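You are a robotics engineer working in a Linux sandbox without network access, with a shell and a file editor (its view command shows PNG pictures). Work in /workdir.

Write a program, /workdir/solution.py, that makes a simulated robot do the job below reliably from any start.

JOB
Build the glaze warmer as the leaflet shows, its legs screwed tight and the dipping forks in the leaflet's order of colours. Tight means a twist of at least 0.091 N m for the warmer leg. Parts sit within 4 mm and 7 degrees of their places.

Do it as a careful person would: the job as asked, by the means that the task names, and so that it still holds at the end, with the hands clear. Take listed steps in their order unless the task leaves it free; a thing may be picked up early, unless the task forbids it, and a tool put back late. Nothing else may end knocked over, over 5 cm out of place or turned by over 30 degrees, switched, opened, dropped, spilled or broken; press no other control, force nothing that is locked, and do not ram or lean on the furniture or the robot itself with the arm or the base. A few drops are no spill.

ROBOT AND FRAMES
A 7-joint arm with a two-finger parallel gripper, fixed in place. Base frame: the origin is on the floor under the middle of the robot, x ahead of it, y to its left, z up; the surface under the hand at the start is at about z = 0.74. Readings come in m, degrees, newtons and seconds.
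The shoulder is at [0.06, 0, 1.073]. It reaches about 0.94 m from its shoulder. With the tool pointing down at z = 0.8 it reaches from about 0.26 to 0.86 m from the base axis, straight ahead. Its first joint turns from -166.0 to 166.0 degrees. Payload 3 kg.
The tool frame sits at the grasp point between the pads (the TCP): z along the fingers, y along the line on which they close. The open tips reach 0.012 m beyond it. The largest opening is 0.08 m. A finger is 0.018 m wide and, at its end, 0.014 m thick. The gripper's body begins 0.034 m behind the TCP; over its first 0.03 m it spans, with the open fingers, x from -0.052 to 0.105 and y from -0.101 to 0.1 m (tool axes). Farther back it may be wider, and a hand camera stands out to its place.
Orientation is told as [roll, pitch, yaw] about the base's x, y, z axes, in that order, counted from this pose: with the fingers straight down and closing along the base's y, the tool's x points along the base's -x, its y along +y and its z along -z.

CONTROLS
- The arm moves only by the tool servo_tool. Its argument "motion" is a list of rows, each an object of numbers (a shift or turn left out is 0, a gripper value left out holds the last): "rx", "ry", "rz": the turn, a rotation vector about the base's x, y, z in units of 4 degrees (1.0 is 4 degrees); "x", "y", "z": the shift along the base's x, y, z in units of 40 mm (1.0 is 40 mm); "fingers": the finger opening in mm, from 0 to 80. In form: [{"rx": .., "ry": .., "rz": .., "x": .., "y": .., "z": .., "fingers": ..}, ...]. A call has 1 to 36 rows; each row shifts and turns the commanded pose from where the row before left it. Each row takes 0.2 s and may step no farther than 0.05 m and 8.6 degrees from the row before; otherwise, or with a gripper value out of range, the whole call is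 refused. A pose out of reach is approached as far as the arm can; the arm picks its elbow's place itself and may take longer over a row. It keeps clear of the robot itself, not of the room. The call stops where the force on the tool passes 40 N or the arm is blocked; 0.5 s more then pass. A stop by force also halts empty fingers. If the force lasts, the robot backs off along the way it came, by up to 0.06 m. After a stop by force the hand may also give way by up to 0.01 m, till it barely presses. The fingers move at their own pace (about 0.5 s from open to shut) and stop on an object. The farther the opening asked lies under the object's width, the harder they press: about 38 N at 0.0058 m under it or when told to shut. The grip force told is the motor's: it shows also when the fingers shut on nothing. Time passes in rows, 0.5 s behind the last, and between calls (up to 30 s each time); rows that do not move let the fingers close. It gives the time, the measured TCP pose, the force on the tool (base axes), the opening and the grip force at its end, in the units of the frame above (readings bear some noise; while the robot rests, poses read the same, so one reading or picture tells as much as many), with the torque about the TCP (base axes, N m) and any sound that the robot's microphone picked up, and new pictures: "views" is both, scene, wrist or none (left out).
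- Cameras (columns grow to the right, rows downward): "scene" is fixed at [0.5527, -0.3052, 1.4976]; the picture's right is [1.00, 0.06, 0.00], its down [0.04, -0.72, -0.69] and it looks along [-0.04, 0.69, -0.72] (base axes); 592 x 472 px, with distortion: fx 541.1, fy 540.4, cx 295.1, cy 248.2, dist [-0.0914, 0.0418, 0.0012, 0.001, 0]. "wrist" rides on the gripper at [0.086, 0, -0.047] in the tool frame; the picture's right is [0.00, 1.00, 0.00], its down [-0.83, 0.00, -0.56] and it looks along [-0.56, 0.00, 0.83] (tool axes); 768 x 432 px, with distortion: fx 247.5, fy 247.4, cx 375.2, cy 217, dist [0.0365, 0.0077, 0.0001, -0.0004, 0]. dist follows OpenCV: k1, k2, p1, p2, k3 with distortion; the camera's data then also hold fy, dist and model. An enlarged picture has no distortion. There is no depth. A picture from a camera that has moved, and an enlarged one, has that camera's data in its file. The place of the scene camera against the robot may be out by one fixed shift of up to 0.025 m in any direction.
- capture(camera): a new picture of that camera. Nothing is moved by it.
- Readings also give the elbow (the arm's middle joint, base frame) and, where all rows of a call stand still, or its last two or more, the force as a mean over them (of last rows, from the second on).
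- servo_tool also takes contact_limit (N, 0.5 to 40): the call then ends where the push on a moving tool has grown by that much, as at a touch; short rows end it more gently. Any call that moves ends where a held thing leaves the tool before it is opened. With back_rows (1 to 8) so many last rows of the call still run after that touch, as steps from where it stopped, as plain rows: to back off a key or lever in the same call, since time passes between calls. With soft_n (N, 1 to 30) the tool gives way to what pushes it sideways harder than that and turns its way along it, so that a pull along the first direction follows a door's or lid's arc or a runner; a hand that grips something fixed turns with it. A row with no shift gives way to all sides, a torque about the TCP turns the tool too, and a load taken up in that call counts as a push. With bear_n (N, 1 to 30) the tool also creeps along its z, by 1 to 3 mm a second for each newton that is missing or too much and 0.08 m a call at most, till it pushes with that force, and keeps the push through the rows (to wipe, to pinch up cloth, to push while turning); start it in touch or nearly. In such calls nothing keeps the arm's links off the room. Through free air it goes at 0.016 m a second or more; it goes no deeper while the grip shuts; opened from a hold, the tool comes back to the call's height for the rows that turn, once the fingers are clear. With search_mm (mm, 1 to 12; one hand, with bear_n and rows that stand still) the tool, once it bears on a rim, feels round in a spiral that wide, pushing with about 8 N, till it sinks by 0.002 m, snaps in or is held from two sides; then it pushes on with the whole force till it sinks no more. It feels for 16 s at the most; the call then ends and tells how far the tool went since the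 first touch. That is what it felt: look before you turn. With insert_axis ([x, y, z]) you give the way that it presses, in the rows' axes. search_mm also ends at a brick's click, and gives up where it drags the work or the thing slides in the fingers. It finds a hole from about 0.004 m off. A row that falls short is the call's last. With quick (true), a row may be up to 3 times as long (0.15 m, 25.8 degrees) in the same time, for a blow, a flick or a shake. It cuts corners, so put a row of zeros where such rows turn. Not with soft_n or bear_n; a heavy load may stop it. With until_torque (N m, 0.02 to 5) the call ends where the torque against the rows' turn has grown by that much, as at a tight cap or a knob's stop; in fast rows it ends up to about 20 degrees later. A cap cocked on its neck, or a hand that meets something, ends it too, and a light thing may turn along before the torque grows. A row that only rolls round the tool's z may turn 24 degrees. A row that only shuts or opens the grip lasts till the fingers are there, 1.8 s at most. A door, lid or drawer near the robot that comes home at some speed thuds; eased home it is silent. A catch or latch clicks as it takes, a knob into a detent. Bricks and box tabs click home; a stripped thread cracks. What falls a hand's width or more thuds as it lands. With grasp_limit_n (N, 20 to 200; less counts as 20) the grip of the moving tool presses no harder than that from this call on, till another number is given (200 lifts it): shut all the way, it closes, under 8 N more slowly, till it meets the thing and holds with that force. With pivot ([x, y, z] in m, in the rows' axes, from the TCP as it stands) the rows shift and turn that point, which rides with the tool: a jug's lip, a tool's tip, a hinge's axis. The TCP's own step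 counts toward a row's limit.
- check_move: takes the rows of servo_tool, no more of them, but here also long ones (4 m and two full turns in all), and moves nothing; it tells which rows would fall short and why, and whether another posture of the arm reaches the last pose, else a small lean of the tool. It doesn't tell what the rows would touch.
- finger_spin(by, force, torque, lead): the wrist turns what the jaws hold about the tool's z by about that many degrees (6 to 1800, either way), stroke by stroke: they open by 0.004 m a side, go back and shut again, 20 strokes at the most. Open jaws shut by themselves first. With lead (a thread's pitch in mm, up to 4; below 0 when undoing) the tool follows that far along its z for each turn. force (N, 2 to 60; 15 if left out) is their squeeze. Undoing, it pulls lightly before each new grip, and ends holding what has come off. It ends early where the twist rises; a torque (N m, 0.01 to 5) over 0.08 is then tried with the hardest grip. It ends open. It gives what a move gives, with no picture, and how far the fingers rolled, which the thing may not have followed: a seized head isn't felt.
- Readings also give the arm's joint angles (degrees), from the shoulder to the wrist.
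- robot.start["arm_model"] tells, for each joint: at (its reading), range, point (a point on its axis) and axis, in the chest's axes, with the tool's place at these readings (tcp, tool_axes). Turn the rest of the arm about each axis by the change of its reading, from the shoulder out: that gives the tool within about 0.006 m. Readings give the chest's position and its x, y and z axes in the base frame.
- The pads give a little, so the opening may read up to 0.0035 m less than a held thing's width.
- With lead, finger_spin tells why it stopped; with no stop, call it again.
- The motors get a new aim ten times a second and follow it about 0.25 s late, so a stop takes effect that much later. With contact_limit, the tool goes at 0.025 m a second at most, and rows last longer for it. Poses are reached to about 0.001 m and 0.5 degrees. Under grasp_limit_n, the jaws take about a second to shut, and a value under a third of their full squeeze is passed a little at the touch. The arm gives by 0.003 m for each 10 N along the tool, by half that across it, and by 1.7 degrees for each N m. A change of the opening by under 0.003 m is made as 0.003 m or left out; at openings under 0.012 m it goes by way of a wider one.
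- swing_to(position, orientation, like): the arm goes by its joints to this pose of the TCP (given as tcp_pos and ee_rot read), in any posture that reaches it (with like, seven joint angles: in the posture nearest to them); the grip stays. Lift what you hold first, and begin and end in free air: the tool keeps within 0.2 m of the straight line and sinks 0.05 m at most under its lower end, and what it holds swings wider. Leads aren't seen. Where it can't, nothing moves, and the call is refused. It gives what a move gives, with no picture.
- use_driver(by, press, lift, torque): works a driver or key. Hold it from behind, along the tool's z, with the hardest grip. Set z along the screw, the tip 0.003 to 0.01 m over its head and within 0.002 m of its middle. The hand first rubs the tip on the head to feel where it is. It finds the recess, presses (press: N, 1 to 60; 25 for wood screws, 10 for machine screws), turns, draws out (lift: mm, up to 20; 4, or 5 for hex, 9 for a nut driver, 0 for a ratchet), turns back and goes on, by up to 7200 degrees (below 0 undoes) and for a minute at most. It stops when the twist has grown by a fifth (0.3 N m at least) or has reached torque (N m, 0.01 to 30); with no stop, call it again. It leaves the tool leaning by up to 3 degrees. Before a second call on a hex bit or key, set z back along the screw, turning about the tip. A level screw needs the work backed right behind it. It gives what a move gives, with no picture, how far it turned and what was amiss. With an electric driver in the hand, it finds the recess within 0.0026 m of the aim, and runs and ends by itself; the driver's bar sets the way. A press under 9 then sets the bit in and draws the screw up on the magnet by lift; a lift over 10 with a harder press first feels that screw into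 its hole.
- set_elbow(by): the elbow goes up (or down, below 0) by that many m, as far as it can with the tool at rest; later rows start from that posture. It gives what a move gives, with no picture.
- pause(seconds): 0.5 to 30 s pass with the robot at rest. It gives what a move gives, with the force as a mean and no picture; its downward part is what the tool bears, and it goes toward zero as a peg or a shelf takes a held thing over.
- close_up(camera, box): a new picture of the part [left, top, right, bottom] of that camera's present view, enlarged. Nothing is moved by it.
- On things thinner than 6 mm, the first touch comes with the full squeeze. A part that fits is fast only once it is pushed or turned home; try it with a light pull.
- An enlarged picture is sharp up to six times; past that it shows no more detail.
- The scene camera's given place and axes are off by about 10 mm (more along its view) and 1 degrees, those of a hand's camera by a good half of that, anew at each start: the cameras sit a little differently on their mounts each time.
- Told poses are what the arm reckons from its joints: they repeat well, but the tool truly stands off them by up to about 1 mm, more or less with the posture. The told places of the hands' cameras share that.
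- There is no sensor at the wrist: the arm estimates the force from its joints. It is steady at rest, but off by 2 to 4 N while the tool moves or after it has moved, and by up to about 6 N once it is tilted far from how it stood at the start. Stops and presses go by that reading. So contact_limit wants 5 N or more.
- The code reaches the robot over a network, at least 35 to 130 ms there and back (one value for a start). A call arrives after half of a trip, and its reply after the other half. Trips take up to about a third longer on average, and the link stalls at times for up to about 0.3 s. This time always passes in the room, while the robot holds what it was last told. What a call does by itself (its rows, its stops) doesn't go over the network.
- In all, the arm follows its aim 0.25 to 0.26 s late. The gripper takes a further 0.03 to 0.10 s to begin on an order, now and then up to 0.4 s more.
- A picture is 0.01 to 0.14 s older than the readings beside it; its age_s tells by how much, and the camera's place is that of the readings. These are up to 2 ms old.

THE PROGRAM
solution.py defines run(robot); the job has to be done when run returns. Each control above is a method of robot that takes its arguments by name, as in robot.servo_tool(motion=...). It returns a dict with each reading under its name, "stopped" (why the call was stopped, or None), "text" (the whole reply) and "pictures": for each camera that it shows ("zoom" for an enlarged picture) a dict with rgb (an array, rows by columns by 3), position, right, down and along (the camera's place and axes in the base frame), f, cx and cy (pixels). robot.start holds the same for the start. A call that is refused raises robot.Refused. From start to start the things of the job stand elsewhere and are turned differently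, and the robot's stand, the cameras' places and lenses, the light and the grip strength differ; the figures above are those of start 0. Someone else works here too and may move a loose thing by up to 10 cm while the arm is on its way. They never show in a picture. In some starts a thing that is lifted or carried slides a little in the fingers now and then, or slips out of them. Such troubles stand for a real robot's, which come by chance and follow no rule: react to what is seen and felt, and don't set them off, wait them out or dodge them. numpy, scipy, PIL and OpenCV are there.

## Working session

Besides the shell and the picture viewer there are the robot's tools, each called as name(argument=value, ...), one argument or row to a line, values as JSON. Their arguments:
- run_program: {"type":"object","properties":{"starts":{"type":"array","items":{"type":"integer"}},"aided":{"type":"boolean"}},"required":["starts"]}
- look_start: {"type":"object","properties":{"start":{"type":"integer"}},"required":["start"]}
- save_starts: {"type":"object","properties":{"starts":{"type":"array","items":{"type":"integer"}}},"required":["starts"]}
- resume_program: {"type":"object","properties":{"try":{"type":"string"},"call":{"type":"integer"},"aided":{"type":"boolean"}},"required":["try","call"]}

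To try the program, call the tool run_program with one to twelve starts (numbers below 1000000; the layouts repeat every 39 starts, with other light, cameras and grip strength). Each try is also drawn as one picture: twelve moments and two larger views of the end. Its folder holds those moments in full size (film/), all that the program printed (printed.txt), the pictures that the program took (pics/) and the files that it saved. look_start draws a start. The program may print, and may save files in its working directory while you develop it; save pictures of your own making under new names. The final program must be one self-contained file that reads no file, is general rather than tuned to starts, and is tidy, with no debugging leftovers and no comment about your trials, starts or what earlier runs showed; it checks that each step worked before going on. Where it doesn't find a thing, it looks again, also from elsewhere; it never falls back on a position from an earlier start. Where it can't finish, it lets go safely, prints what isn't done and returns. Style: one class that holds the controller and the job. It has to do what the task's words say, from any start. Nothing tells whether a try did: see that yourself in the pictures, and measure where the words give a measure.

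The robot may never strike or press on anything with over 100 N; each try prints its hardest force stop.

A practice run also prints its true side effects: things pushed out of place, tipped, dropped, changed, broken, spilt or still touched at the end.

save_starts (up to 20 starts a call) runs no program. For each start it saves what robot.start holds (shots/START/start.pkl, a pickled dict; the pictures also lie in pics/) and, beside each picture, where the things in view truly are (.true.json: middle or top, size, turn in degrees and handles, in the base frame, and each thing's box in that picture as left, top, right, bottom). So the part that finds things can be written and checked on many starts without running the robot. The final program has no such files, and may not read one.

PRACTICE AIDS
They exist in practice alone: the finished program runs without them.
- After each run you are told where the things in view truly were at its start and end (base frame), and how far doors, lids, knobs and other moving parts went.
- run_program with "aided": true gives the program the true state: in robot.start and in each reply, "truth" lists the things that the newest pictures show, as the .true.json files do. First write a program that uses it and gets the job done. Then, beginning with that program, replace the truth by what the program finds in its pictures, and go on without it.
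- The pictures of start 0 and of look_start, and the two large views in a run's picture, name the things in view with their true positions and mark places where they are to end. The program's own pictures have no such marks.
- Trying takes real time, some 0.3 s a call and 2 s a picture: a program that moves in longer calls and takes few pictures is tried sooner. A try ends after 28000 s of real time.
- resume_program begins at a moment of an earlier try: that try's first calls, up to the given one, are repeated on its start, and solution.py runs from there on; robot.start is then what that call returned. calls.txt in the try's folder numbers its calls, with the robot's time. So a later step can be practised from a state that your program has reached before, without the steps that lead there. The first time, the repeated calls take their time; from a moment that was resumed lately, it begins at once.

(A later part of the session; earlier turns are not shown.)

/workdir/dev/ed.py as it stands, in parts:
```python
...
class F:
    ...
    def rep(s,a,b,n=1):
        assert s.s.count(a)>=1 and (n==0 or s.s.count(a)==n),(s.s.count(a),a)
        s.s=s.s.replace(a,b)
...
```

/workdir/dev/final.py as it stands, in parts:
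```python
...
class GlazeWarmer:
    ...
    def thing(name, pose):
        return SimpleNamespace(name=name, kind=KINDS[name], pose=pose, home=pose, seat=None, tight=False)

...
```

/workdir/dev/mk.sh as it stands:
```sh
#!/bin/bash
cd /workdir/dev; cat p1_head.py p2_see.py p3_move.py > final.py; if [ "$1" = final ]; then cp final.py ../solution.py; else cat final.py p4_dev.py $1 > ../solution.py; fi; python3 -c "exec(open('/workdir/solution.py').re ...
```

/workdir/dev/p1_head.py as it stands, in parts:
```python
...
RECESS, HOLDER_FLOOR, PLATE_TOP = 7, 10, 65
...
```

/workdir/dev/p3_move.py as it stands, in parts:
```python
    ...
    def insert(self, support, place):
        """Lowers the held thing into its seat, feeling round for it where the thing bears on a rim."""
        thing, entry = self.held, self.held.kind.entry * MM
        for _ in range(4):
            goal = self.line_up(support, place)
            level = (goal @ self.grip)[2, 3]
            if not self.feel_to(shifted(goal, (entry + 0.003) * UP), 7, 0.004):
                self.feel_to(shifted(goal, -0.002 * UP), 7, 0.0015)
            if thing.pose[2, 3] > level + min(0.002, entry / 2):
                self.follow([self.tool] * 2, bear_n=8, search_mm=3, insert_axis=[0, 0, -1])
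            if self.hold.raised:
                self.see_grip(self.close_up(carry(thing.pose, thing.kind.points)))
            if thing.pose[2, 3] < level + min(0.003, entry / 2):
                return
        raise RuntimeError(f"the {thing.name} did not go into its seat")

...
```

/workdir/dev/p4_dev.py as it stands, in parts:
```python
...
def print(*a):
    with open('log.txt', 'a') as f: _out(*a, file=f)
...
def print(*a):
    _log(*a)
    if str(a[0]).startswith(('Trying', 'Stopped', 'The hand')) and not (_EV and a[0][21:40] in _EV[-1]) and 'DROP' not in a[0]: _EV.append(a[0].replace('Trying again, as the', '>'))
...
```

```bash
cd /workdir; sed -n 1,215p dev/p1_head.py
```

```text
"""Builds the glaze warmer as its leaflet shows, guided by the hand camera.

Each part has a model of its body and its edges. The hand camera is calibrated on the base, the
parts are found by fitting their models to its pictures, and each part is measured before it is
taken, in the fingers, and in its seat. Poses are 4 x 4 matrices in the robot's base frame.
"""
from itertools import chain, combinations, cycle, product
from types import SimpleNamespace

import cv2
import numpy as np
from scipy.optimize import least_squares
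from scipy.spatial.transform import Rotation

MM = 0.001
UP = np.array([0.0, 0.0, 1.0])
ALL_ROUND = range(0, 360, 10)

# The robot and its worktop (m, degrees).
FINGERS_DOWN = np.diag([-1.0, 1.0, -1.0])
SHOULDER = np.array([0.06, 0.0, 1.073])
UPPER_ARM, FOREARM, FOREARM_KINK, ARM_LENGTH = 0.3266, 0.3928, 12.1, 0.714
WRIST_BACK, WRIST_ASIDE = 0.207, 0.088
WRIST_MIDDLE, WRIST_SPAN = 45, 142
CAMERA_PLACE = np.array([0.086, 0.0, -0.047])
CAMERA_VIEW = np.array([-0.56, 0.0, 0.8285])
PAD_MIDDLE, PAD_HALF = 0.003, 0.009
WORKTOP = 0.74

# The hand without its fingers, as boxes in the tool frame (x0, x1, y0, y1, z0, z1 in mm).
HAND = MM * np.array([(-25, 25, -103, 103, -52, -34), (-31, 31, -103, 103, -110, -52),
                      (-54, -28, -25, 25, -90, -44), (66, 108, -17, 17, -88, -46),
                      (28, 80, -8, 8, -106, -72), (-55, 55, -55, 55, -300, -110)])
WRIST = MM * np.array([(-50, 50, -125, 125, -55, 55)])

# Colours as ranges of log(red / green) and log(blue / green), the base's slate being neutral.
COLOURS = {"grey": (-0.08, 0.16, -0.22, 0.06), "brass": (0.03, 0.80, -4.0, -0.70),
           "copper": (0.46, 1.6, -2.0, -0.42), "red": (0.50, 3.0, -0.45, 0.06),
           "pink": (0.25, 0.95, 0.08, 0.45), "blue": (-3.0, -0.22, 0.25, 3.0),
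           "green": (-3.0, -0.30, -2.0, -0.10), "yellow": (0.0, 0.34, -4.0, -0.85)}
FORK_COLOURS = ("blue", "green", "yellow", "pink")

# The kit: its loose parts, the thickness of the work board and of the base (m), and the legs' least twist (N m).
PARTS = {**{colour + " fork": 1 for colour in FORK_COLOURS},
         "leg": 4, "pot": 1, "cup": 2, "screen": 1, "lid": 1, "holder": 1, "tealight": 1, "plate": 1}
BOARD, SLAB = 0.010, 0.016
TIGHT = 0.091

# The kit's measures (mm); places count from the middle of the holder's recess.
LEG_HOLES = [(x, y) for x in (-43, 43) for y in (-43, 43)]
CUP_HOLES = [(145, -34), (145, 34)]
FORK_HOLES = [(78, y) for y in (-42, -14, 14, 42)]
RECESS, HOLDER_FLOOR, PLATE_TOP = 7, 10, 65
THREAD_PITCH, THREAD_TURNS = 1.0, 3

# The leaflet's sheet, and where the pot stands in its plan (mm from the foot edge's middle).
SHEET_WIDTH, SHEET_HEIGHT, SHEET_LEAN = 430, 315, np.radians(32)
PLAN_POT = (80, 44)


# ---- The things ----

def shape(tubes=(), boxes=(), bores=(), rings=(), lines=(), rods=(), **traits):
    """A kind of thing, from measures in mm.

    Its body is tubes (r0, r1, z0, z1) and boxes less bores (x, y, r). Its visible edges are
    rings (x, y, z, r), lines (start, end) and the flanks of rods (start, end, r, core), whose
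    section is a core box of those half sizes, rounded by r. The traits of a part:

    patches, rims  coloured zones (colour, z, r0, r1) and circles (z, r) that show it from afar
    tail           the colour and the points that show which way it faces, if it is not round
    stands         its height over the board where it is laid out
    slim           it is a rod, coloured along its body (z0, z1) and to be gripped along its shaft
    holds          the places (y, yaw) at which the pads can span its width
    walls, handles the bearings of its wall and the points (place, width) that can be pinched
    tips, slack    how far down the fingers reach on it, and how far it may slide and still be held well
    spare          how far each finger opens to let it go
    entry, drop    the heights over its seat at which it first meets what takes it, and is let go
    """
    traits = {"holds": [(0, yaw) for yaw in ALL_ROUND], "walls": (), "handles": (), "drop": 0, "spare": 3,
              "round": True, "slim": False, "tail": None, **traits}
    kind = SimpleNamespace(tubes=MM * np.reshape(tubes, (-1, 4)), boxes=MM * np.reshape(boxes, (-1, 6)),
                           bores=MM * np.reshape(bores, (-1, 3)), **traits)
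    points, tangents, radii, cores, cloud = ([np.zeros((0, 3))] for _ in range(5))
    for x, y, z, r in rings:
        spokes = circle(int(np.clip(2.5 * r, 16, 64)))
        points.append([x, y, z] + r * spokes)
        tangents.append(np.cross(UP, spokes))
        radii.append(0 * spokes)
        cores.append(0 * spokes)
    flanks = [(a, b, side * r, core) for a, b, r, core in rods for side in (-1, 1)]
    for a, b, r, core in [(a, b, 0, 0) for a, b in lines] + flanks:
        along = np.subtract(b, a, dtype=float)
        count = int(np.clip(np.linalg.norm(along) / 3, 4, 30))
        points.append(a + np.outer((np.arange(count) + 0.5) / count, along))
        tangents.append(np.tile(unit(along), (count, 1)))
        radii.append(np.full((count, 3), r))
        cores.append(np.full((count, 3), core))
    for r0, r1, z0, z1 in tubes:
        for r, z in [(r1, z) for z in steps(z0, z1, 8)] + [(r, z1) for r in steps(r0, r1, 8)]:
            cloud.append(r * circle(max(6, int(1.3 * r))) + z * UP)
    for x0, x1, y0, y1, _, z1 in boxes:
        cloud.append(np.array(list(product(steps(x0, x1, 7), steps(y0, y1, 7), [z1]))))
    kind.points, kind.radii, kind.cores, kind.cloud = (MM * np.vstack(a) for a in (points, radii, cores, cloud))
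    kind.tangents = np.vstack(tangents)
    for x, y, r in kind.bores:
        kind.cloud = kind.cloud[np.hypot(*(kind.cloud[:, :2] - [x, y]).T) > r]
    kind.bounds = np.vstack([kind.boxes] + [(-r, r, -r, r, z0, z1) for _, r, z0, z1 in kind.tubes])
    kind.top = kind.bounds[:, 5].max()
    return kind


def unit(v):
    return v / (np.linalg.norm(v, axis=-1, keepdims=True) + 1e-12)


def steps(a, b, most):
    return np.linspace(a, b, int(np.ceil(abs(b - a) / most)) + 1)


def circle(count):
    angle = np.arange(count) * 2 * np.pi / count
    return np.column_stack([np.cos(angle), np.sin(angle), 0 * angle])


def border(x0, x1, y0, y1):
    ends = [(x0, y0, 0), (x1, y0, 0), (x1, y1, 0), (x0, y1, 0)]
    return [(ends[i - 1], ends[i]) for i in range(4)]


def upright(z0, z1, r):
    return (0, 0, z0), (0, 0, z1), r, 0


def fork(colour):
    return shape(tubes=[(0, 6.9, 54, 107.4), (0, 4.5, 44, 54), (0, 2, 0, 44)],
                 rings=[(0, 0, 107.3, 5.05), (0, 0, 54, 6.87)], rods=[upright(56, 101, 6.83), upright(22, 42, 1.5)],
                 patches=[(colour, z, 0, 4) for z in (68, 86, 104)], rims=[(105, 7)], stands=7,
                 slim=True, body=(55, 107), shaft=(64, 96), width=13.8, tips=80, slack=17, entry=55)


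KINDS = {
    "base": shape(boxes=[(-75, 185, -70, 70, -16, 0)], lines=border(-75, 185, -70, 70),
                  rings=[(0, 0, 0, 22.9)] + [(x, y, 0, 3.3) for x, y in LEG_HOLES]
                  + [(x, y, 0, 24.2) for x, y in CUP_HOLES], round=False),
    "leg": shape(tubes=[(0, 8, 6, 66), (0, 3, 0, 77)], rings=[(0, 0, 66, 8), (0, 0, 6, 8), (0, 0, 0, 2.4)],
                 rods=[upright(1, 5.5, 3), upright(8, 27, 8), upright(46, 65, 8), upright(68, 74, 3)],
                 patches=[("brass", z, 0, 6) for z in (22, 44, 66)], rims=[(66, 8)], stands=10,
                 slim=True, body=(1, 76), shaft=(14, 54), width=16, tips=40, slack=17, entry=3,
                 drop=THREAD_TURNS * THREAD_PITCH),
    "holder": shape(tubes=[(19.7, 22.5, 0, 18), (0, 22.5, 0, HOLDER_FLOOR)],
                    rings=[(0, 0, 18, 22.5), (0, 0, 18, 19.7), (0, 0, 1, 22.5)], rods=[upright(2, 17, 22.5)],
                    patches=[("brass", 18, 0, 21)], rims=[(18, 22.5)], stands=0,
                    width=45, tips=RECESS + 2.5, slack=5, entry=RECESS),
    "tealight": shape(tubes=[(0, 18.9, 0, 16)], rings=[(0, 0, 16, 18.9), (0, 0, 0.5, 18.9)],
                      rods=[upright(1, 15, 18.9)], patches=[("white", 16, 0, 16)], rims=[(16, 18.9)],
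                      stands=0, width=38, tips=7.5, slack=6, entry=16 - HOLDER_FLOOR, drop=2, spare=8),
    "screen": shape(tubes=[(24.1, 27, 0, 32)], rings=[(0, 0, 32, 27), (0, 0, 32, 24.1), (0, 0, 0, 27)],
                    rods=[upright(1, 31, 27)], patches=[("copper", 32, 24.3, 26.7)],
                    rims=[(32, 27), (32, 24.1)], stands=0, width=54, tips=15, slack=11,
                    entry=16 + HOLDER_FLOOR - RECESS, walls=ALL_ROUND),
    "plate": shape(boxes=[(-56, 94, -56, 56, -5, 0)], bores=[(0, 0, 30.9)], lines=border(-56, 94, -56, 56),
                   rings=[(0, 0, 0, 30.9)] + [(x, y, 0, 3.85) for x, y in LEG_HOLES]
                   + [(x, y, 0, 5.2) for x, y in FORK_HOLES],
                   patches=[("grey", 0, 34, 50), ("warm", 0, 0, 24)], rims=[(0, 30.9)], stands=19,
                   tail=("grey", [(x, y, 0) for x in (58, 66, 89) for y in (-50, -28, 0, 28, 50)]),
                   width=26, tips=-11.5, slack=7, entry=11, round=False,
                   holds=[(y, yaw) for y in (-42.8, 42.8) for yaw in (0, 180)]),
    "cup": shape(tubes=[(24, 27, 10, 34), (0, 23.5, 0, 10)], rings=[(0, 0, 34, 27), (0, 0, 34, 24), (0, 0, 0.3, 23.4)],
                 rods=[upright(16, 33, 27)], patches=[("white", 34, 24.3, 26.7), ("grey", 34, 0, 21)],
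                 rims=[(34, 27), (34, 24)], stands=0, width=54, tips=21, slack=8, entry=RECESS, walls=ALL_ROUND),
    "pot": shape(tubes=[(34, 36.9, 14, 50), (0, 36.9, 14, 17), (0, 30, 0, 14)], boxes=[(-88, -38, -5, 5, 33, 43)],
                 rings=[(0, 0, 49.7, 36.9), (0, 0, 50, 34), (0, 0, 14, 36.9)],
                 rods=[upright(16, 48, 36.9), ((-83, 0, 38), (-43, 0, 38), 2.5, (0, 3.9, 3.4))],
                 patches=[("red", 50, 34.3, 36.7), ("grey", 50, 0, 31)], rims=[(50, 36.9), (50, 34)],
                 tail=("red", [(-x, 0, 41) for x in range(46, 85, 3)]), stands=0,
                 width=75, tips=28, slack=14, entry=14, round=False, walls=range(-135, 136, 15),
                 handles=[((-x, 0, 39), 12.8) for x in (58, 74)],
                 holds=[(0, side + yaw) for side in (0, 180) for yaw in range(-56, 57, 8)]),
    "lid": shape(tubes=[(0, 37, 6, 9), (0, 20, 9, 12), (0, 7.5, 9, 31), (0, 33, 0, 6)],
                 rings=[(0, 0, 8.7, 37.1), (0, 0, 31, 6)], rods=[upright(15, 29, 7.5)],
                 patches=[("red", 9, 0, 34)], rims=[(9, 37)], stands=0,
                 width=15, tips=15, slack=10, entry=6),
    **{colour + " fork": fork(colour) for colour in FORK_COLOURS},
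    "board": shape(boxes=[(0, 0, 0, 0, 0, 0)]),
    "leg rack": shape(boxes=[(-92, 92, -20, 20, 0, 16)]),
    "fork rack": shape(boxes=[(-92, 92, -21, 21, 0, 61)]),
    "plate rest": shape(boxes=[(-45, 80, -5, 5, 0, 14), (-45, -33, -45, 45, 0, 14), (58, 80, -45, 45, 0, 14)]),
    "leaflet": shape(boxes=[(-SHEET_WIDTH / 2, SHEET_WIDTH / 2, 0, SHEET_HEIGHT, -3, 0)]),
}


# ---- Poses ----

def wrap(degrees):
    return (degrees + 180) % 360 - 180


def frame(position, axes=np.eye(3)):
    pose = np.eye(4)
    pose[:3, :3], pose[:3, 3] = axes, position
    return pose


def turn(yaw, pitch=0.0, roll=0.0):
    (cy, cp, cr), (sy, sp, sr) = (wave(np.radians([yaw, pitch, roll])) for wave in (np.cos, np.sin))
    return np.array([[cy * cp, cy * sp * sr - sy * cr, cy * sp * cr + sy * sr],
                     [sy * cp, sy * sp * sr + cy * cr, sy * sp * cr - cy * sr], [-sp, cp * sr, cp * cr]])


def tool_axes(yaw, pitch=0.0, roll=0.0):
    return turn(yaw, pitch, roll) @ FINGERS_DOWN


def twist(values):
```

```bash
cd /workdir; python - <<'E'
import glob,re,numpy as np
rows=[]
for f in sorted(glob.glob('/workdir/runs/03[0156]_*/log.txt')+glob.glob('/workdir/runs/02[68]_*/log.txt')):
    L=open(f).read().splitlines(); name=None
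    for i,l in enumerate(L):
        if l.startswith('FIT'): name=l.split(' real')[0].split()[-1]
        if l.startswith('  goal') and name=='leg':
            gz=float(l[l.index('[')+1:-1].split()[2]); z=None; j=i+1
            while 'contact_limit' in L[j]: z=float(re.search(r'-> \[(.*?)\]',L[j])[1].split()[2]); st='STOP' in L[j]; j+=1
            if z is None: continue
            hs=re.search(r'held-seat \[(.*?)\]',L[i-1])
            rows.append((round(z-gz,1),z,st,'search' in L[j],f.split('/')[3],hs[1] if hs else None, L[j].split()[2]))
rows.sort()
for r in rows[-25:]: print(r)
print(len(rows), sum(r[2] for r in rows))
E
```

```text
(0.4, 815.3, False, False, '036_start144', ' 0.63 -0.69 19.15', 'finger_spin')
(0.4, 815.3, True, False, '026_start63', '-0.12  1.41 18.67', 'finger_spin')
(0.4, 815.6, False, False, '030_start102', ' 0.35  0.17 19.02', 'finger_spin')
(0.4, 832.5, True, False, '030_start93', '-0.38 -0.39 19.34', 'servo_tool')
(0.5, 813.0, True, False, '035_start121', '-0.81  1.51 18.36', 'finger_spin')
(0.5, 813.5, True, False, '031_start111', ' 0.09  1.22 18.23', 'finger_spin')
(0.5, 814.4, True, False, '028_start79', ' 0.61 -0.19 18.31', 'finger_spin')
(0.5, 814.5, True, False, '031_start104', '-0.01 -0.32 19.51', 'finger_spin')
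(0.5, 814.6, True, False, '036_start138', ' 0.54  0.19 19.02', 'finger_spin')
(0.5, 814.8, True, False, '028_start79', '-1.09  0.6  18.71', 'finger_spin')
(0.5, 814.8, True, False, '031_start119', ' 0.92 -0.74 18.47', 'finger_spin')
(0.6, 814.4, True, False, '028_start80', ' 0.52 -0.04 20.01', 'finger_spin')
(0.6, 814.5, True, False, '030_start155', ' 0.32 -0.22 18.18', 'finger_spin')
(0.6, 815.4, True, False, '035_start126', ' 2.13  0.85 18.38', 'finger_spin')
(0.7, 762.0, True, False, '036_start136', ' 1.66  0.8  19.88', 'servo_tool')
(0.8, 832.2, True, False, '030_start102', '-1.7  -0.87  1.9 ', 'servo_tool')
(1.5, 817.0, True, False, '036_start136', ' 0.44  1.51 17.48', 'finger_spin')
(1.6, 816.3, True, True, '036_start136', '-0.58  0.81 18.21', 'servo_tool')
(1.8, 815.8, True, True, '028_start78', ' 0.65 -0.45 18.78', 'servo_tool')
(1.9, 817.4, True, True, '026_start68', '-1.01  1.43 18.4 ', 'servo_tool')
(2.4, 799.3, True, True, '030_start96', '-0.37 -0.06 18.87', 'servo_tool')
(3.1, 822.1, True, True, '036_start136', '-0.22  1.04 19.33', 'servo_tool')
(6.8, 843.8, True, True, '035_start130', '-0.02 -1.56 14.36', 'servo_tool')
(7.4, 844.5, True, True, '035_start130', ' 1.5  -0.13 14.59', 'servo_tool')
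(8.7, 844.4, True, True, '035_start130', ' 1.09 -1.08 20.51', 'servo_tool')
298 236
```

```bash
cd /workdir; for r in 036_start145 031_start103; do echo == $r; awk '/^FIT holder/{p=1} /^FIT tealight/{p=0} p' runs/$r/log.txt | cut -c1-330; done; echo; awk '/^FIT holder/{p=1} /^FIT tealight/{p=0} p' runs/036_start144/log.txt | cut -c1-250
```

```text
== 036_start145
FIT holder real 401s
  plan holder 8 pick [120.  -0.   0.] put [45.19 -0.    0.  ] at z 22 odd 0.0 w 45
  take holder at [339.  577.3 747.9] yaw 0.0 lean 0.0
   #149 t585 servo_tool 7 {} -> [338.8 577.8 805.1] [-0.1, 0.1, 119.8] F[-1.2, -0.2, 0.8] T[0.1, 0.08, 0.29] w55.4
   #150 close_up {'camera': 'wrist', 'box': [254, 179, 480, 306]}
  settle holder share 0.94 shift [-0.26  0.01 -0.04]
   #151 t586 servo_tool 1 {} -> [338.9 576.8 788.2] [-0.1, 0.1, 119.8] F[-1.4, 0.9, 1.4] T[0.01, 0.05, 0.19] w55.4
   #152 t588 servo_tool 5 {'contact_limit': 8} -> [339.7 576.9 769.2] [0.4, 0.0, 120.3] F[-0.8, 0.4, 0.9] T[0.14, 0.05, 0.22] w55.4
   #153 t589 servo_tool 1 {} -> [339.7 576.8 769.4] [0.3, -0.4, 120.3] F[-0.3, 0.9, 1.2] T[0.01, 0.09, 0.2] w43.9
   #154 t591 servo_tool 4 {} -> [339.  576.9 781.4] [0.3, -0.5, 120.3] F[-0.8, 0.5, -1.7] T[0.01, -0.01, 0.09] w43.9
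   #155 t592 servo_tool 4 {} -> [338.7 577.7 871.4] [0.2, -0.1, 120.4] F[-0.9, 1.1, -1.3] T[-0.02, 0.07, 0.1] w43.9
   #156 close_up {'camera': 'wrist', 'box': [221, 214, 508, 376]}
  grip share 0.98 [-1.07  1.2  21.34] axis [0.22 0.23]
  took True
   #157 t597 servo_tool 19 {} -> [417.9 460.7 801.8] [0.2, 0.1, 45.4] F[-1.4, 0.1, -0.5] T[-0.2, -0.05, 0.21] w43.9
   #158 close_up {'camera': 'wrist', 'box': [199, 183, 542, 376]}
  grip share 0.98 [-1.05  0.03 21.46] axis [0.17 0.38]
  support base n 41 share 1.00 shift [-0.24  0.72  0.23] dyaw 0.32; held-seat [ 2.08 -2.03 23.1 ] lean 0.19
   #159 t598 servo_tool 1 {} -> [415.9 462.6 801.2] [0.2, 0.1, 44.9] F[-1.1, 0.2, -0.1] T[-0.09, -0.02, 0.17] w43.9
   #160 close_up {'camera': 'wrist', 'box': [197, 185, 537, 376]}
  grip share 0.99 [-0.96  0.01 21.37] axis [0.15 0.45]
  support base n 38 share 1.00 shift [ 0.05 -0.26  0.21] dyaw 0.00; held-seat [-0.01  0.05 22.61] lean 0.25
  goal [415.91 462.55 778.59]
   #161 t600 servo_tool 4 {'contact_limit': 7} -> [415.6 463.1 788.6] [0.2, 0.1, 44.9] F[-1.0, 0.8, -0.6] T[-0.11, -0.01, 0.2] w43.9
   #162 t602 servo_tool 9 {'contact_limit': 7} -> [415.9 462.4 778.3] [0.2, 0.0, 44.9] F[-1.8, 1.0, 2.2] T[-0.12, -0.09, 0.13] w43.9
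   #163 t603 servo_tool 1 {} -> [415.7 462.4 778.2] [0.0, 0.0, 44.9] F[-1.8, 1.0, 1.5] T[-0.13, -0.06, 0.08] w53.8 STOP stopped in row 1: the force on the tool passed its limit at 40 N (the readings are from after the stop); the commanded pose is now the measured one
   #164 t604 servo_tool 1 {} -> [415.7 462.4 778.2] [0.0, 0.0, 44.9] F[-1.1, 1.4, 0.5] T[-0.07, -0.02, 0.12] w50.9
   #165 t605 servo_tool 2 {} -> [415.9 462.8 815.3] [0.0, 0.0, 44.8] F[-2.3, 0.7, 0.6] T[0.02, -0.13, 0.07] w50.9
   #166 close_up {'camera': 'wrist', 'box': [255, 180, 478, 305]}
  CONFIRM holder share 0.96 off [-0.47 -0.6   0.12] lean 0.2 dyaw -0.0 misfit 0.8
== 031_start103
FIT holder real 421s
  plan holder 9 pick [80. -0.  0.] put [45.92 -0.    0.  ] at z 20 odd 0 w 45
  take holder at [302.4 543.2 750.1] yaw 0.0 lean 0.0
   #147 t591 servo_tool 11 {} -> [303.1 543.7 809.3] [0.0, 0.1, 80.0] F[0.5, 1.1, 2.4] T[-0.01, 0.13, -0.04] w55.4
   #148 close_up {'camera': 'wrist', 'box': [247, 172, 489, 307]}
  settle holder share 0.98 shift [-0.75  0.25 -0.37]
   #149 t592 servo_tool 1 {} -> [301.2 543.4 789.4] [0.0, 0.1, 80.0] F[1.0, 0.1, 1.4] T[0.01, 0.16, -0.01] w55.4
   #150 t594 servo_tool 5 {'contact_limit': 8} -> [301.8 543.7 770.4] [0.0, 0.0, 80.0] F[1.1, -0.2, 1.2] T[0.03, 0.16, 0.0] w55.4
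   #151 t595 servo_tool 1 {} -> [301.6 543.3 770.2] [0.0, 0.1, 80.0] F[0.9, 0.0, 1.2] T[0.03, 0.12, -0.03] w44.8
   #152 t596 servo_tool 4 {} -> [301.7 543.4 782.6] [0.0, 0.1, 80.0] F[0.6, 0.4, -1.8] T[-0.05, 0.19, -0.15] w44.8
   #153 t598 servo_tool 4 {} -> [301.4 542.9 876.9] [0.0, 0.1, 80.0] F[0.2, 0.8, -1.4] T[-0.11, 0.06, -0.14] w44.8
   #154 close_up {'camera': 'wrist', 'box': [202, 208, 528, 391]}
  grip share 0.98 [-0.15 -0.25 19.58] axis [0.17 0.1 ]
  took True
   #155 t601 servo_tool 10 {} -> [377.7 418.5 802.2] [0.2, -0.2, 46.1] F[-0.5, 0.4, 1.2] T[-0.08, 0.15, -0.12] w44.8
   #156 close_up {'camera': 'wrist', 'box': [171, 175, 559, 394]}
  grip share 0.98 [ 0.02 -0.8  19.87] axis [0.15 0.18]
  support base n 45 share 1.00 shift [ 0.   -1.76 -0.02] dyaw 0.04; held-seat [ 1.08  1.77 23.2 ] lean 0.35
  goal [376.62 416.73 779.  ]
   #157 t603 servo_tool 4 {'contact_limit': 7} -> [376. 417. 789.] [0.2, -0.1, 46.1] F[0.9, 0.3, -0.4] T[0.0, 0.18, -0.11] w44.8
   #158 t606 servo_tool 9 {'contact_limit': 7} -> [377.1 417.3 778.8] [0.0, -0.1, 46.1] F[-0.2, 1.8, 2.3] T[-0.1, 0.06, 0.01] w44.8
   #159 t606 servo_tool 1 {} -> [376.9 417.4 778.8] [-0.1, 0.0, 45.8] F[-1.0, 0.1, 3.8] T[-0.23, 0.13, -0.03] w51.7 STOP stopped in row 1: the force on the tool passed its limit at 40 N (the readings are from after the stop); the commanded pose is now the measured one
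   #160 t607 servo_tool 1 {} -> [376.9 417.4 778.8] [-0.1, 0.0, 45.8] F[0.4, 1.1, 1.1] T[-0.16, 0.18, -0.02] w51.7
   #161 t608 servo_tool 2 {} -> [376.9 417.5 817.3] [-0.2, 0.0, 45.9] F[0.1, 0.3, -0.2] T[-0.01, 0.1, -0.04] w51.7
   #162 close_up {'camera': 'wrist', 'box': [244, 172, 487, 309]}
  CONFIRM holder share 0.98 off [0.64 0.35 0.02] lean 0.1 dyaw 0.0 misfit 0.7

FIT holder real 438s
  plan holder 6 pick [60. -0.  0.] put [45.03 -0.    0.  ] at z 22 odd 0.0 w 45
  take holder at [375.9 620.2 749.8] yaw 0.0 lean 0.0
   #172 t643 servo_tool 13 {} -> [375.1 620.5 808. ] [0.1, 0.1, 59.9] F[1.0, 0.6, -0.5] T[0.01, -0.35, 0.02] w55.4
   #173 close_up {'camera': 'wrist', 'box': [239, 173, 480, 309]}
  settle holder share 0.96 shift [0.41 0.9  0.07]
   #174 t644 servo_tool 1 {} -> [377.2 621.5 790.6] [0.1, 0.1, 60.0] F[1.4, 0.1, -0.2] T[0.19, -0.12, 0.04] w55.4
   #175 t646 servo_tool 5 {'contact_limit': 8} -> [375.5 620.5 770.1] [-0.2, -0.2, 59.8] F[0.2, 0.7, -0.9] T[0.07, -0.24, 0.2] w55.4
   #176 t647 servo_tool 1 {} -> [375.4 620.4 770. ] [-0.1, -0.2, 59.8] F[0.4, 0.6, -1.6] T[0.07, -0.22, 0.16] w44.5
   #177 t648 servo_tool 4 {} -> [375.2 620.2 781.5] [-0.1, -0.2, 59.8] F[0.9, 0.3, -2.2] T[0.02, -0.13, -0.16] w44.5
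   #178 t650 servo_tool 4 {} -> [375.7 619.7 872.4] [-0.1, -0.2, 59.8] F[1.5, 1.4, -2.5] T[-0.09, -0.11, -0.06] w44.5
   #179 close_up {'camera': 'wrist', 'box': [196, 211, 517, 391]}
  grip share 0.97 [-1.24 -0.71 19.82] axis [-0.13  0.04]
  took True
   #180 t654 servo_tool 10 {} -> [494.9 458.8 802.4] [0.0, -0.1, 45.2] F[0.6, 1.6, -0.5] T[-0.07, -0.39, 0.15] w44.5
   #181 close_up {'camera': 'wrist', 'box': [165, 177, 548, 392]}
  grip share 0.98 [-1.08 -0.29 20.26] axis [-0.08  0.07]
  support base n 40 share 1.00 shift [0.28 0.03 0.07] dyaw -0.00; held-seat [-0.73  1.05 23.07] lean 0.07
  goal [495.63 457.75 779.33]
   #182 t656 servo_tool 4 {'contact_limit': 7} -> [495.4 457.5 789.3] [0.0, -0.1, 45.1] F[0.7, 1.2, -1.2] T[-0.07, -0.04, 0.11] w44.5
   #183 t658 servo_tool 8 {'contact_limit': 7} -> [496.1 457.8 779.1] [-0.1, -0.1, 45.2] F[0.5, -0.3, 2.5] T[-0.18, -0.06, -0.01] w44.5
   #184 t659 servo_tool 1 {} -> [496.2 457.9 778.4] [0.0, -0.1, 45.2] F[1.0, 0.9, 4.3] T[-0.31, 0.08, 0.02] w51.5
   #185 t660 servo_tool 2 {} -> [494.9 457.2 815.6] [-0.1, -0.1, 45.2] F[1.3, 1.1, -1.7] T[-0.01, -0.09, 0.07] w51.5
   #186 close_up {'camera': 'wrist', 'box': [240, 178, 481, 313]}
  CONFIRM holder share 0.96 off [-0.09 -0.62  0.27] lean 0.2 dyaw -0.0 misfit 0.7
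```

```bash
cd /workdir; ls runs/036_start145 | head -20; grep -rl "hardest" runs/036_start145 | head; grep -n "force" runs/036_start145/calls.txt | grep -v finger_spin | head; sed -n 160,168p runs/036_start145/calls.txt | cut -c1-300; grep -c "passed its limit at 40" runs/0[23]*/log.txt | grep -v ":0"
```

```text
calls.txt
film
film.png
log.txt
o036_leg.jpg
o066_leg.jpg
o096_leg.jpg
o098_leg.jpg
o128_leg.jpg
o158_holder.jpg
o160_holder.jpg
o177_tealight.jpg
o179_tealight.jpg
o196_screen.jpg
o212_plate.jpg
o227_cup.jpg
o243_cup.jpg
o259_pot.jpg
o274_lid.jpg
o289_blue_fork.jpg
runs/036_start145/log.txt
160 598.2 s close_up
161 600.0 s servo_tool
162 602.4 s servo_tool
163 603.2 s servo_tool
164 604.5 s servo_tool
165 605.4 s servo_tool
166 605.5 s close_up
167 607.0 s servo_tool
168 609.6 s servo_tool
runs/026_start65/log.txt:1
runs/027_start1/log.txt:1
runs/031_start103/log.txt:1
runs/033_start8/log.txt:1
runs/034_start3/log.txt:1
runs/036_start145/log.txt:1
```

```bash
cd /workdir; cp solution.py dev/sol_keep.py; cat > solution.py <<'E'
def run(robot):
    s = robot.start
    print({k: s[k] for k in ("tcp_pos", "ee_rot", "force", "gripper_width", "finger_force")})
    r = robot.servo_tool(motion=[{"fingers": 50.9}], views="both")
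    print(r["text"][:900])
    r = robot.pause(seconds=1)
    print(r["text"][:600])
E
```

```text
(no output)
```

resume_program(
  try="036_start145",
  call=162,
)

```text
start 145: the program ran to its end; ended at 605 s after 2 calls; force stops 0; side effects: warmer base is still touched; picture: runs/037_start145/film.png
truly, at the start (base frame, m): warmer base middle [0.458, 0.428, 0.758], turned -44.0 degrees; candle holder middle [0.34, 0.578, 0.759], turned -44.0 degrees; tealight middle [0.284, 0.633, 0.758], turned -44.0 degrees; wind screen middle [0.225, 0.69, 0.766], turned -44.0 degrees; top plate middle [0.375, 0.705, 0.766], turned -44.0 degrees; glaze pot middle [0.819, 0.302, 0.775], turned -51.0 degrees; glaze pot lid middle [0.515, 0.607, 0.765], turned 0.0 degrees; dip cup middle [0.686, 0.269, 0.767], turned 95.0 degrees; dip cup middle [0.748, 0.181, 0.767], turned 145.0 degrees; blue dipping fork middle [0.628, 0.184, 0.811], turned -44.0 degrees; green dipping fork middle [0.564, 0.247, 0.811], turned -44.0 degrees; yellow dipping fork middle [0.66, 0.152, 0.811], turned -44.0 degrees; pink dipping fork middle [0.596, 0.215, 0.811], turned -44.0 degrees; warmer leg middle [0.178, 0.625, 0.798], turned -44.0 degrees; warmer leg middle [0.21, 0.593, 0.798], turned -44.0 degrees; warmer leg middle [0.243, 0.562, 0.798], turned -44.0 degrees
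truly, at the end (base frame, m): warmer base middle [0.457, 0.426, 0.758], turned -44.0 degrees; candle holder middle [0.417, 0.463, 0.768], turned -120.0 degrees; tealight middle [0.284, 0.633, 0.758], turned -44.0 degrees; top plate middle [0.375, 0.705, 0.766], turned -44.0 degrees; glaze pot middle [0.819, 0.302, 0.775], turned -51.0 degrees; glaze pot lid middle [0.515, 0.607, 0.765], turned 0.0 degrees; dip cup middle [0.686, 0.269, 0.767], turned 95.0 degrees; dip cup middle [0.748, 0.181, 0.767], turned 145.0 degrees; blue dipping fork middle [0.628, 0.183, 0.811], turned -44.0 degrees; green dipping fork middle [0.564, 0.246, 0.811], turned -44.0 degrees; yellow dipping fork middle [0.66, 0.152, 0.811], turned -44.0 degrees; pink dipping fork middle [0.596, 0.215, 0.811], turned -44.0 degrees; warmer leg middle [0.356, 0.463, 0.799], turned 15.0 degrees; warmer leg middle [0.416, 0.525, 0.799], turned -19.0 degrees; warmer leg middle [0.418, 0.403, 0.799], turned -24.0 degrees; warmer leg middle [0.478, 0.465, 0.799], turned -23.0 degrees
{'tcp_pos': [0.4159, 0.4623, 0.7782], 'ee_rot': [0.2, 0.0, 44.9], 'force': [-1.8, 1.0, 2.2], 'gripper_width': 0.0439, 'finger_force': 25.5}
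clock: 603.6
tcp_pos: [0.416, 0.4619, 0.7781]
ee_rot: [0.0, 0.0, 45.0]
force: [-0.5, 2.0, 3.0]
mean force: [-1.21, 1.38, 3.09]
torque: [-0.16, -0.09, 0.16]
gripper_width: 0.0509
finger_force: 0.4
joint angles: [36.4, 35.4, 15.0, 118.0, -18.1, 28.7, 19.7]
elbow: [0.2469, 0.1641, 1.2842]
joints allow a turn about the tool's z of: [150.0, -250.0]
chest position: [0.0001, 0.0, 1.0731]
chest axes: [[1.0, 0.0, 0.0], [0.0, 1.0, 0.0], [0.0, 0.0, 1.0]]
clock: 605.2
tcp_pos: [0.416, 0.4618, 0.7781]
ee_rot: [0.0, 0.0, 45.0]
force: [-0.6, 2.2, 3.1]
mean force: [-0.58, 2.1, 2.87]
torque: [-0.17, -0.1, 0.16]
gripper_width: 0.0509
finger_force: 0.3
joint angles: [36.4, 35.4, 15.0, 118.0, -18.1, 28.7, 19.7]
elbow: [0.2469, 0.1641, 1.2842]
chest position: [0.0001, 0.0, 1.0731]
chest axes: [[1.0, 0.0, 0.0], [0.0, 1.0, 0.0], [0.0, 0.0, 1.0]]
```

```bash
cd /workdir/dev; cat ed.py | head -30; cat mk.sh; python - <<'E'
from ed import F
with F('p1_head.py') as f:
    f.rep("width=45, tips=RECESS + 2.5, slack=5, entry=RECESS),", "width=45, tips=RECESS + 2.5, slack=5, entry=RECESS - 3, drop=3),")
    f.rep("    entry, drop    the heights over its seat at which it first meets what takes it, and is let go\n",
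          "    drop, entry    how far over its seat it is let go, and how far over that it first meets what takes it\n")
with F('p3_move.py') as f:
    f.rep("if thing.pose[2, 3] > level + min(0.002, entry / 2):", "if thing.pose[2, 3] > level + min(0.002, entry / 3):")
E
./mk.sh; cd ..; python -c "import ast;ast.parse(open('solution.py').read())"; wc -l solution.py
```

```text
import re
class F:
    def __init__(s,p): s.p='/workdir/dev/'+p; s.s=open(s.p).read()
    def __enter__(s): return s
    def __exit__(s,t,*a):
        if t is None: open(s.p,'w').write(s.s)
    def rep(s,a,b,n=1):
        assert s.s.count(a)>=1 and (n==0 or s.s.count(a)==n),(s.s.count(a),a)
        s.s=s.s.replace(a,b)
    def method(s,name,new):
        m=re.search(r'    def '+name+r'\(.*?(?=\n    def |\n    @|\n    # ----|\n\n\ndef |\Z)',s.s,re.S); assert m,name
        s.s=s.s[:m.start()]+(new.strip('\n')+'\n' if new.strip() else '')+s.s[m.end()+(0 if new.strip() else 1):]
    def func(s,name,new):
        m=re.search(r'^def '+name+r'\(.*?(?=\n\n\n|\Z)',s.s,re.S|re.M); assert m,name
        s.s=s.s[:m.start()]+new.strip('\n')+s.s[m.end():]
#!/bin/bash
cd /workdir/dev; cat p1_head.py p2_see.py p3_move.py > final.py; if [ "$1" = final ]; then cp final.py ../solution.py; else cat final.py p4_dev.py $1 > ../solution.py; fi; python3 -c "exec(open('/workdir/solution.py').read())" && wc -l ../solution.py
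1752 ../solution.py
1752 solution.py
```

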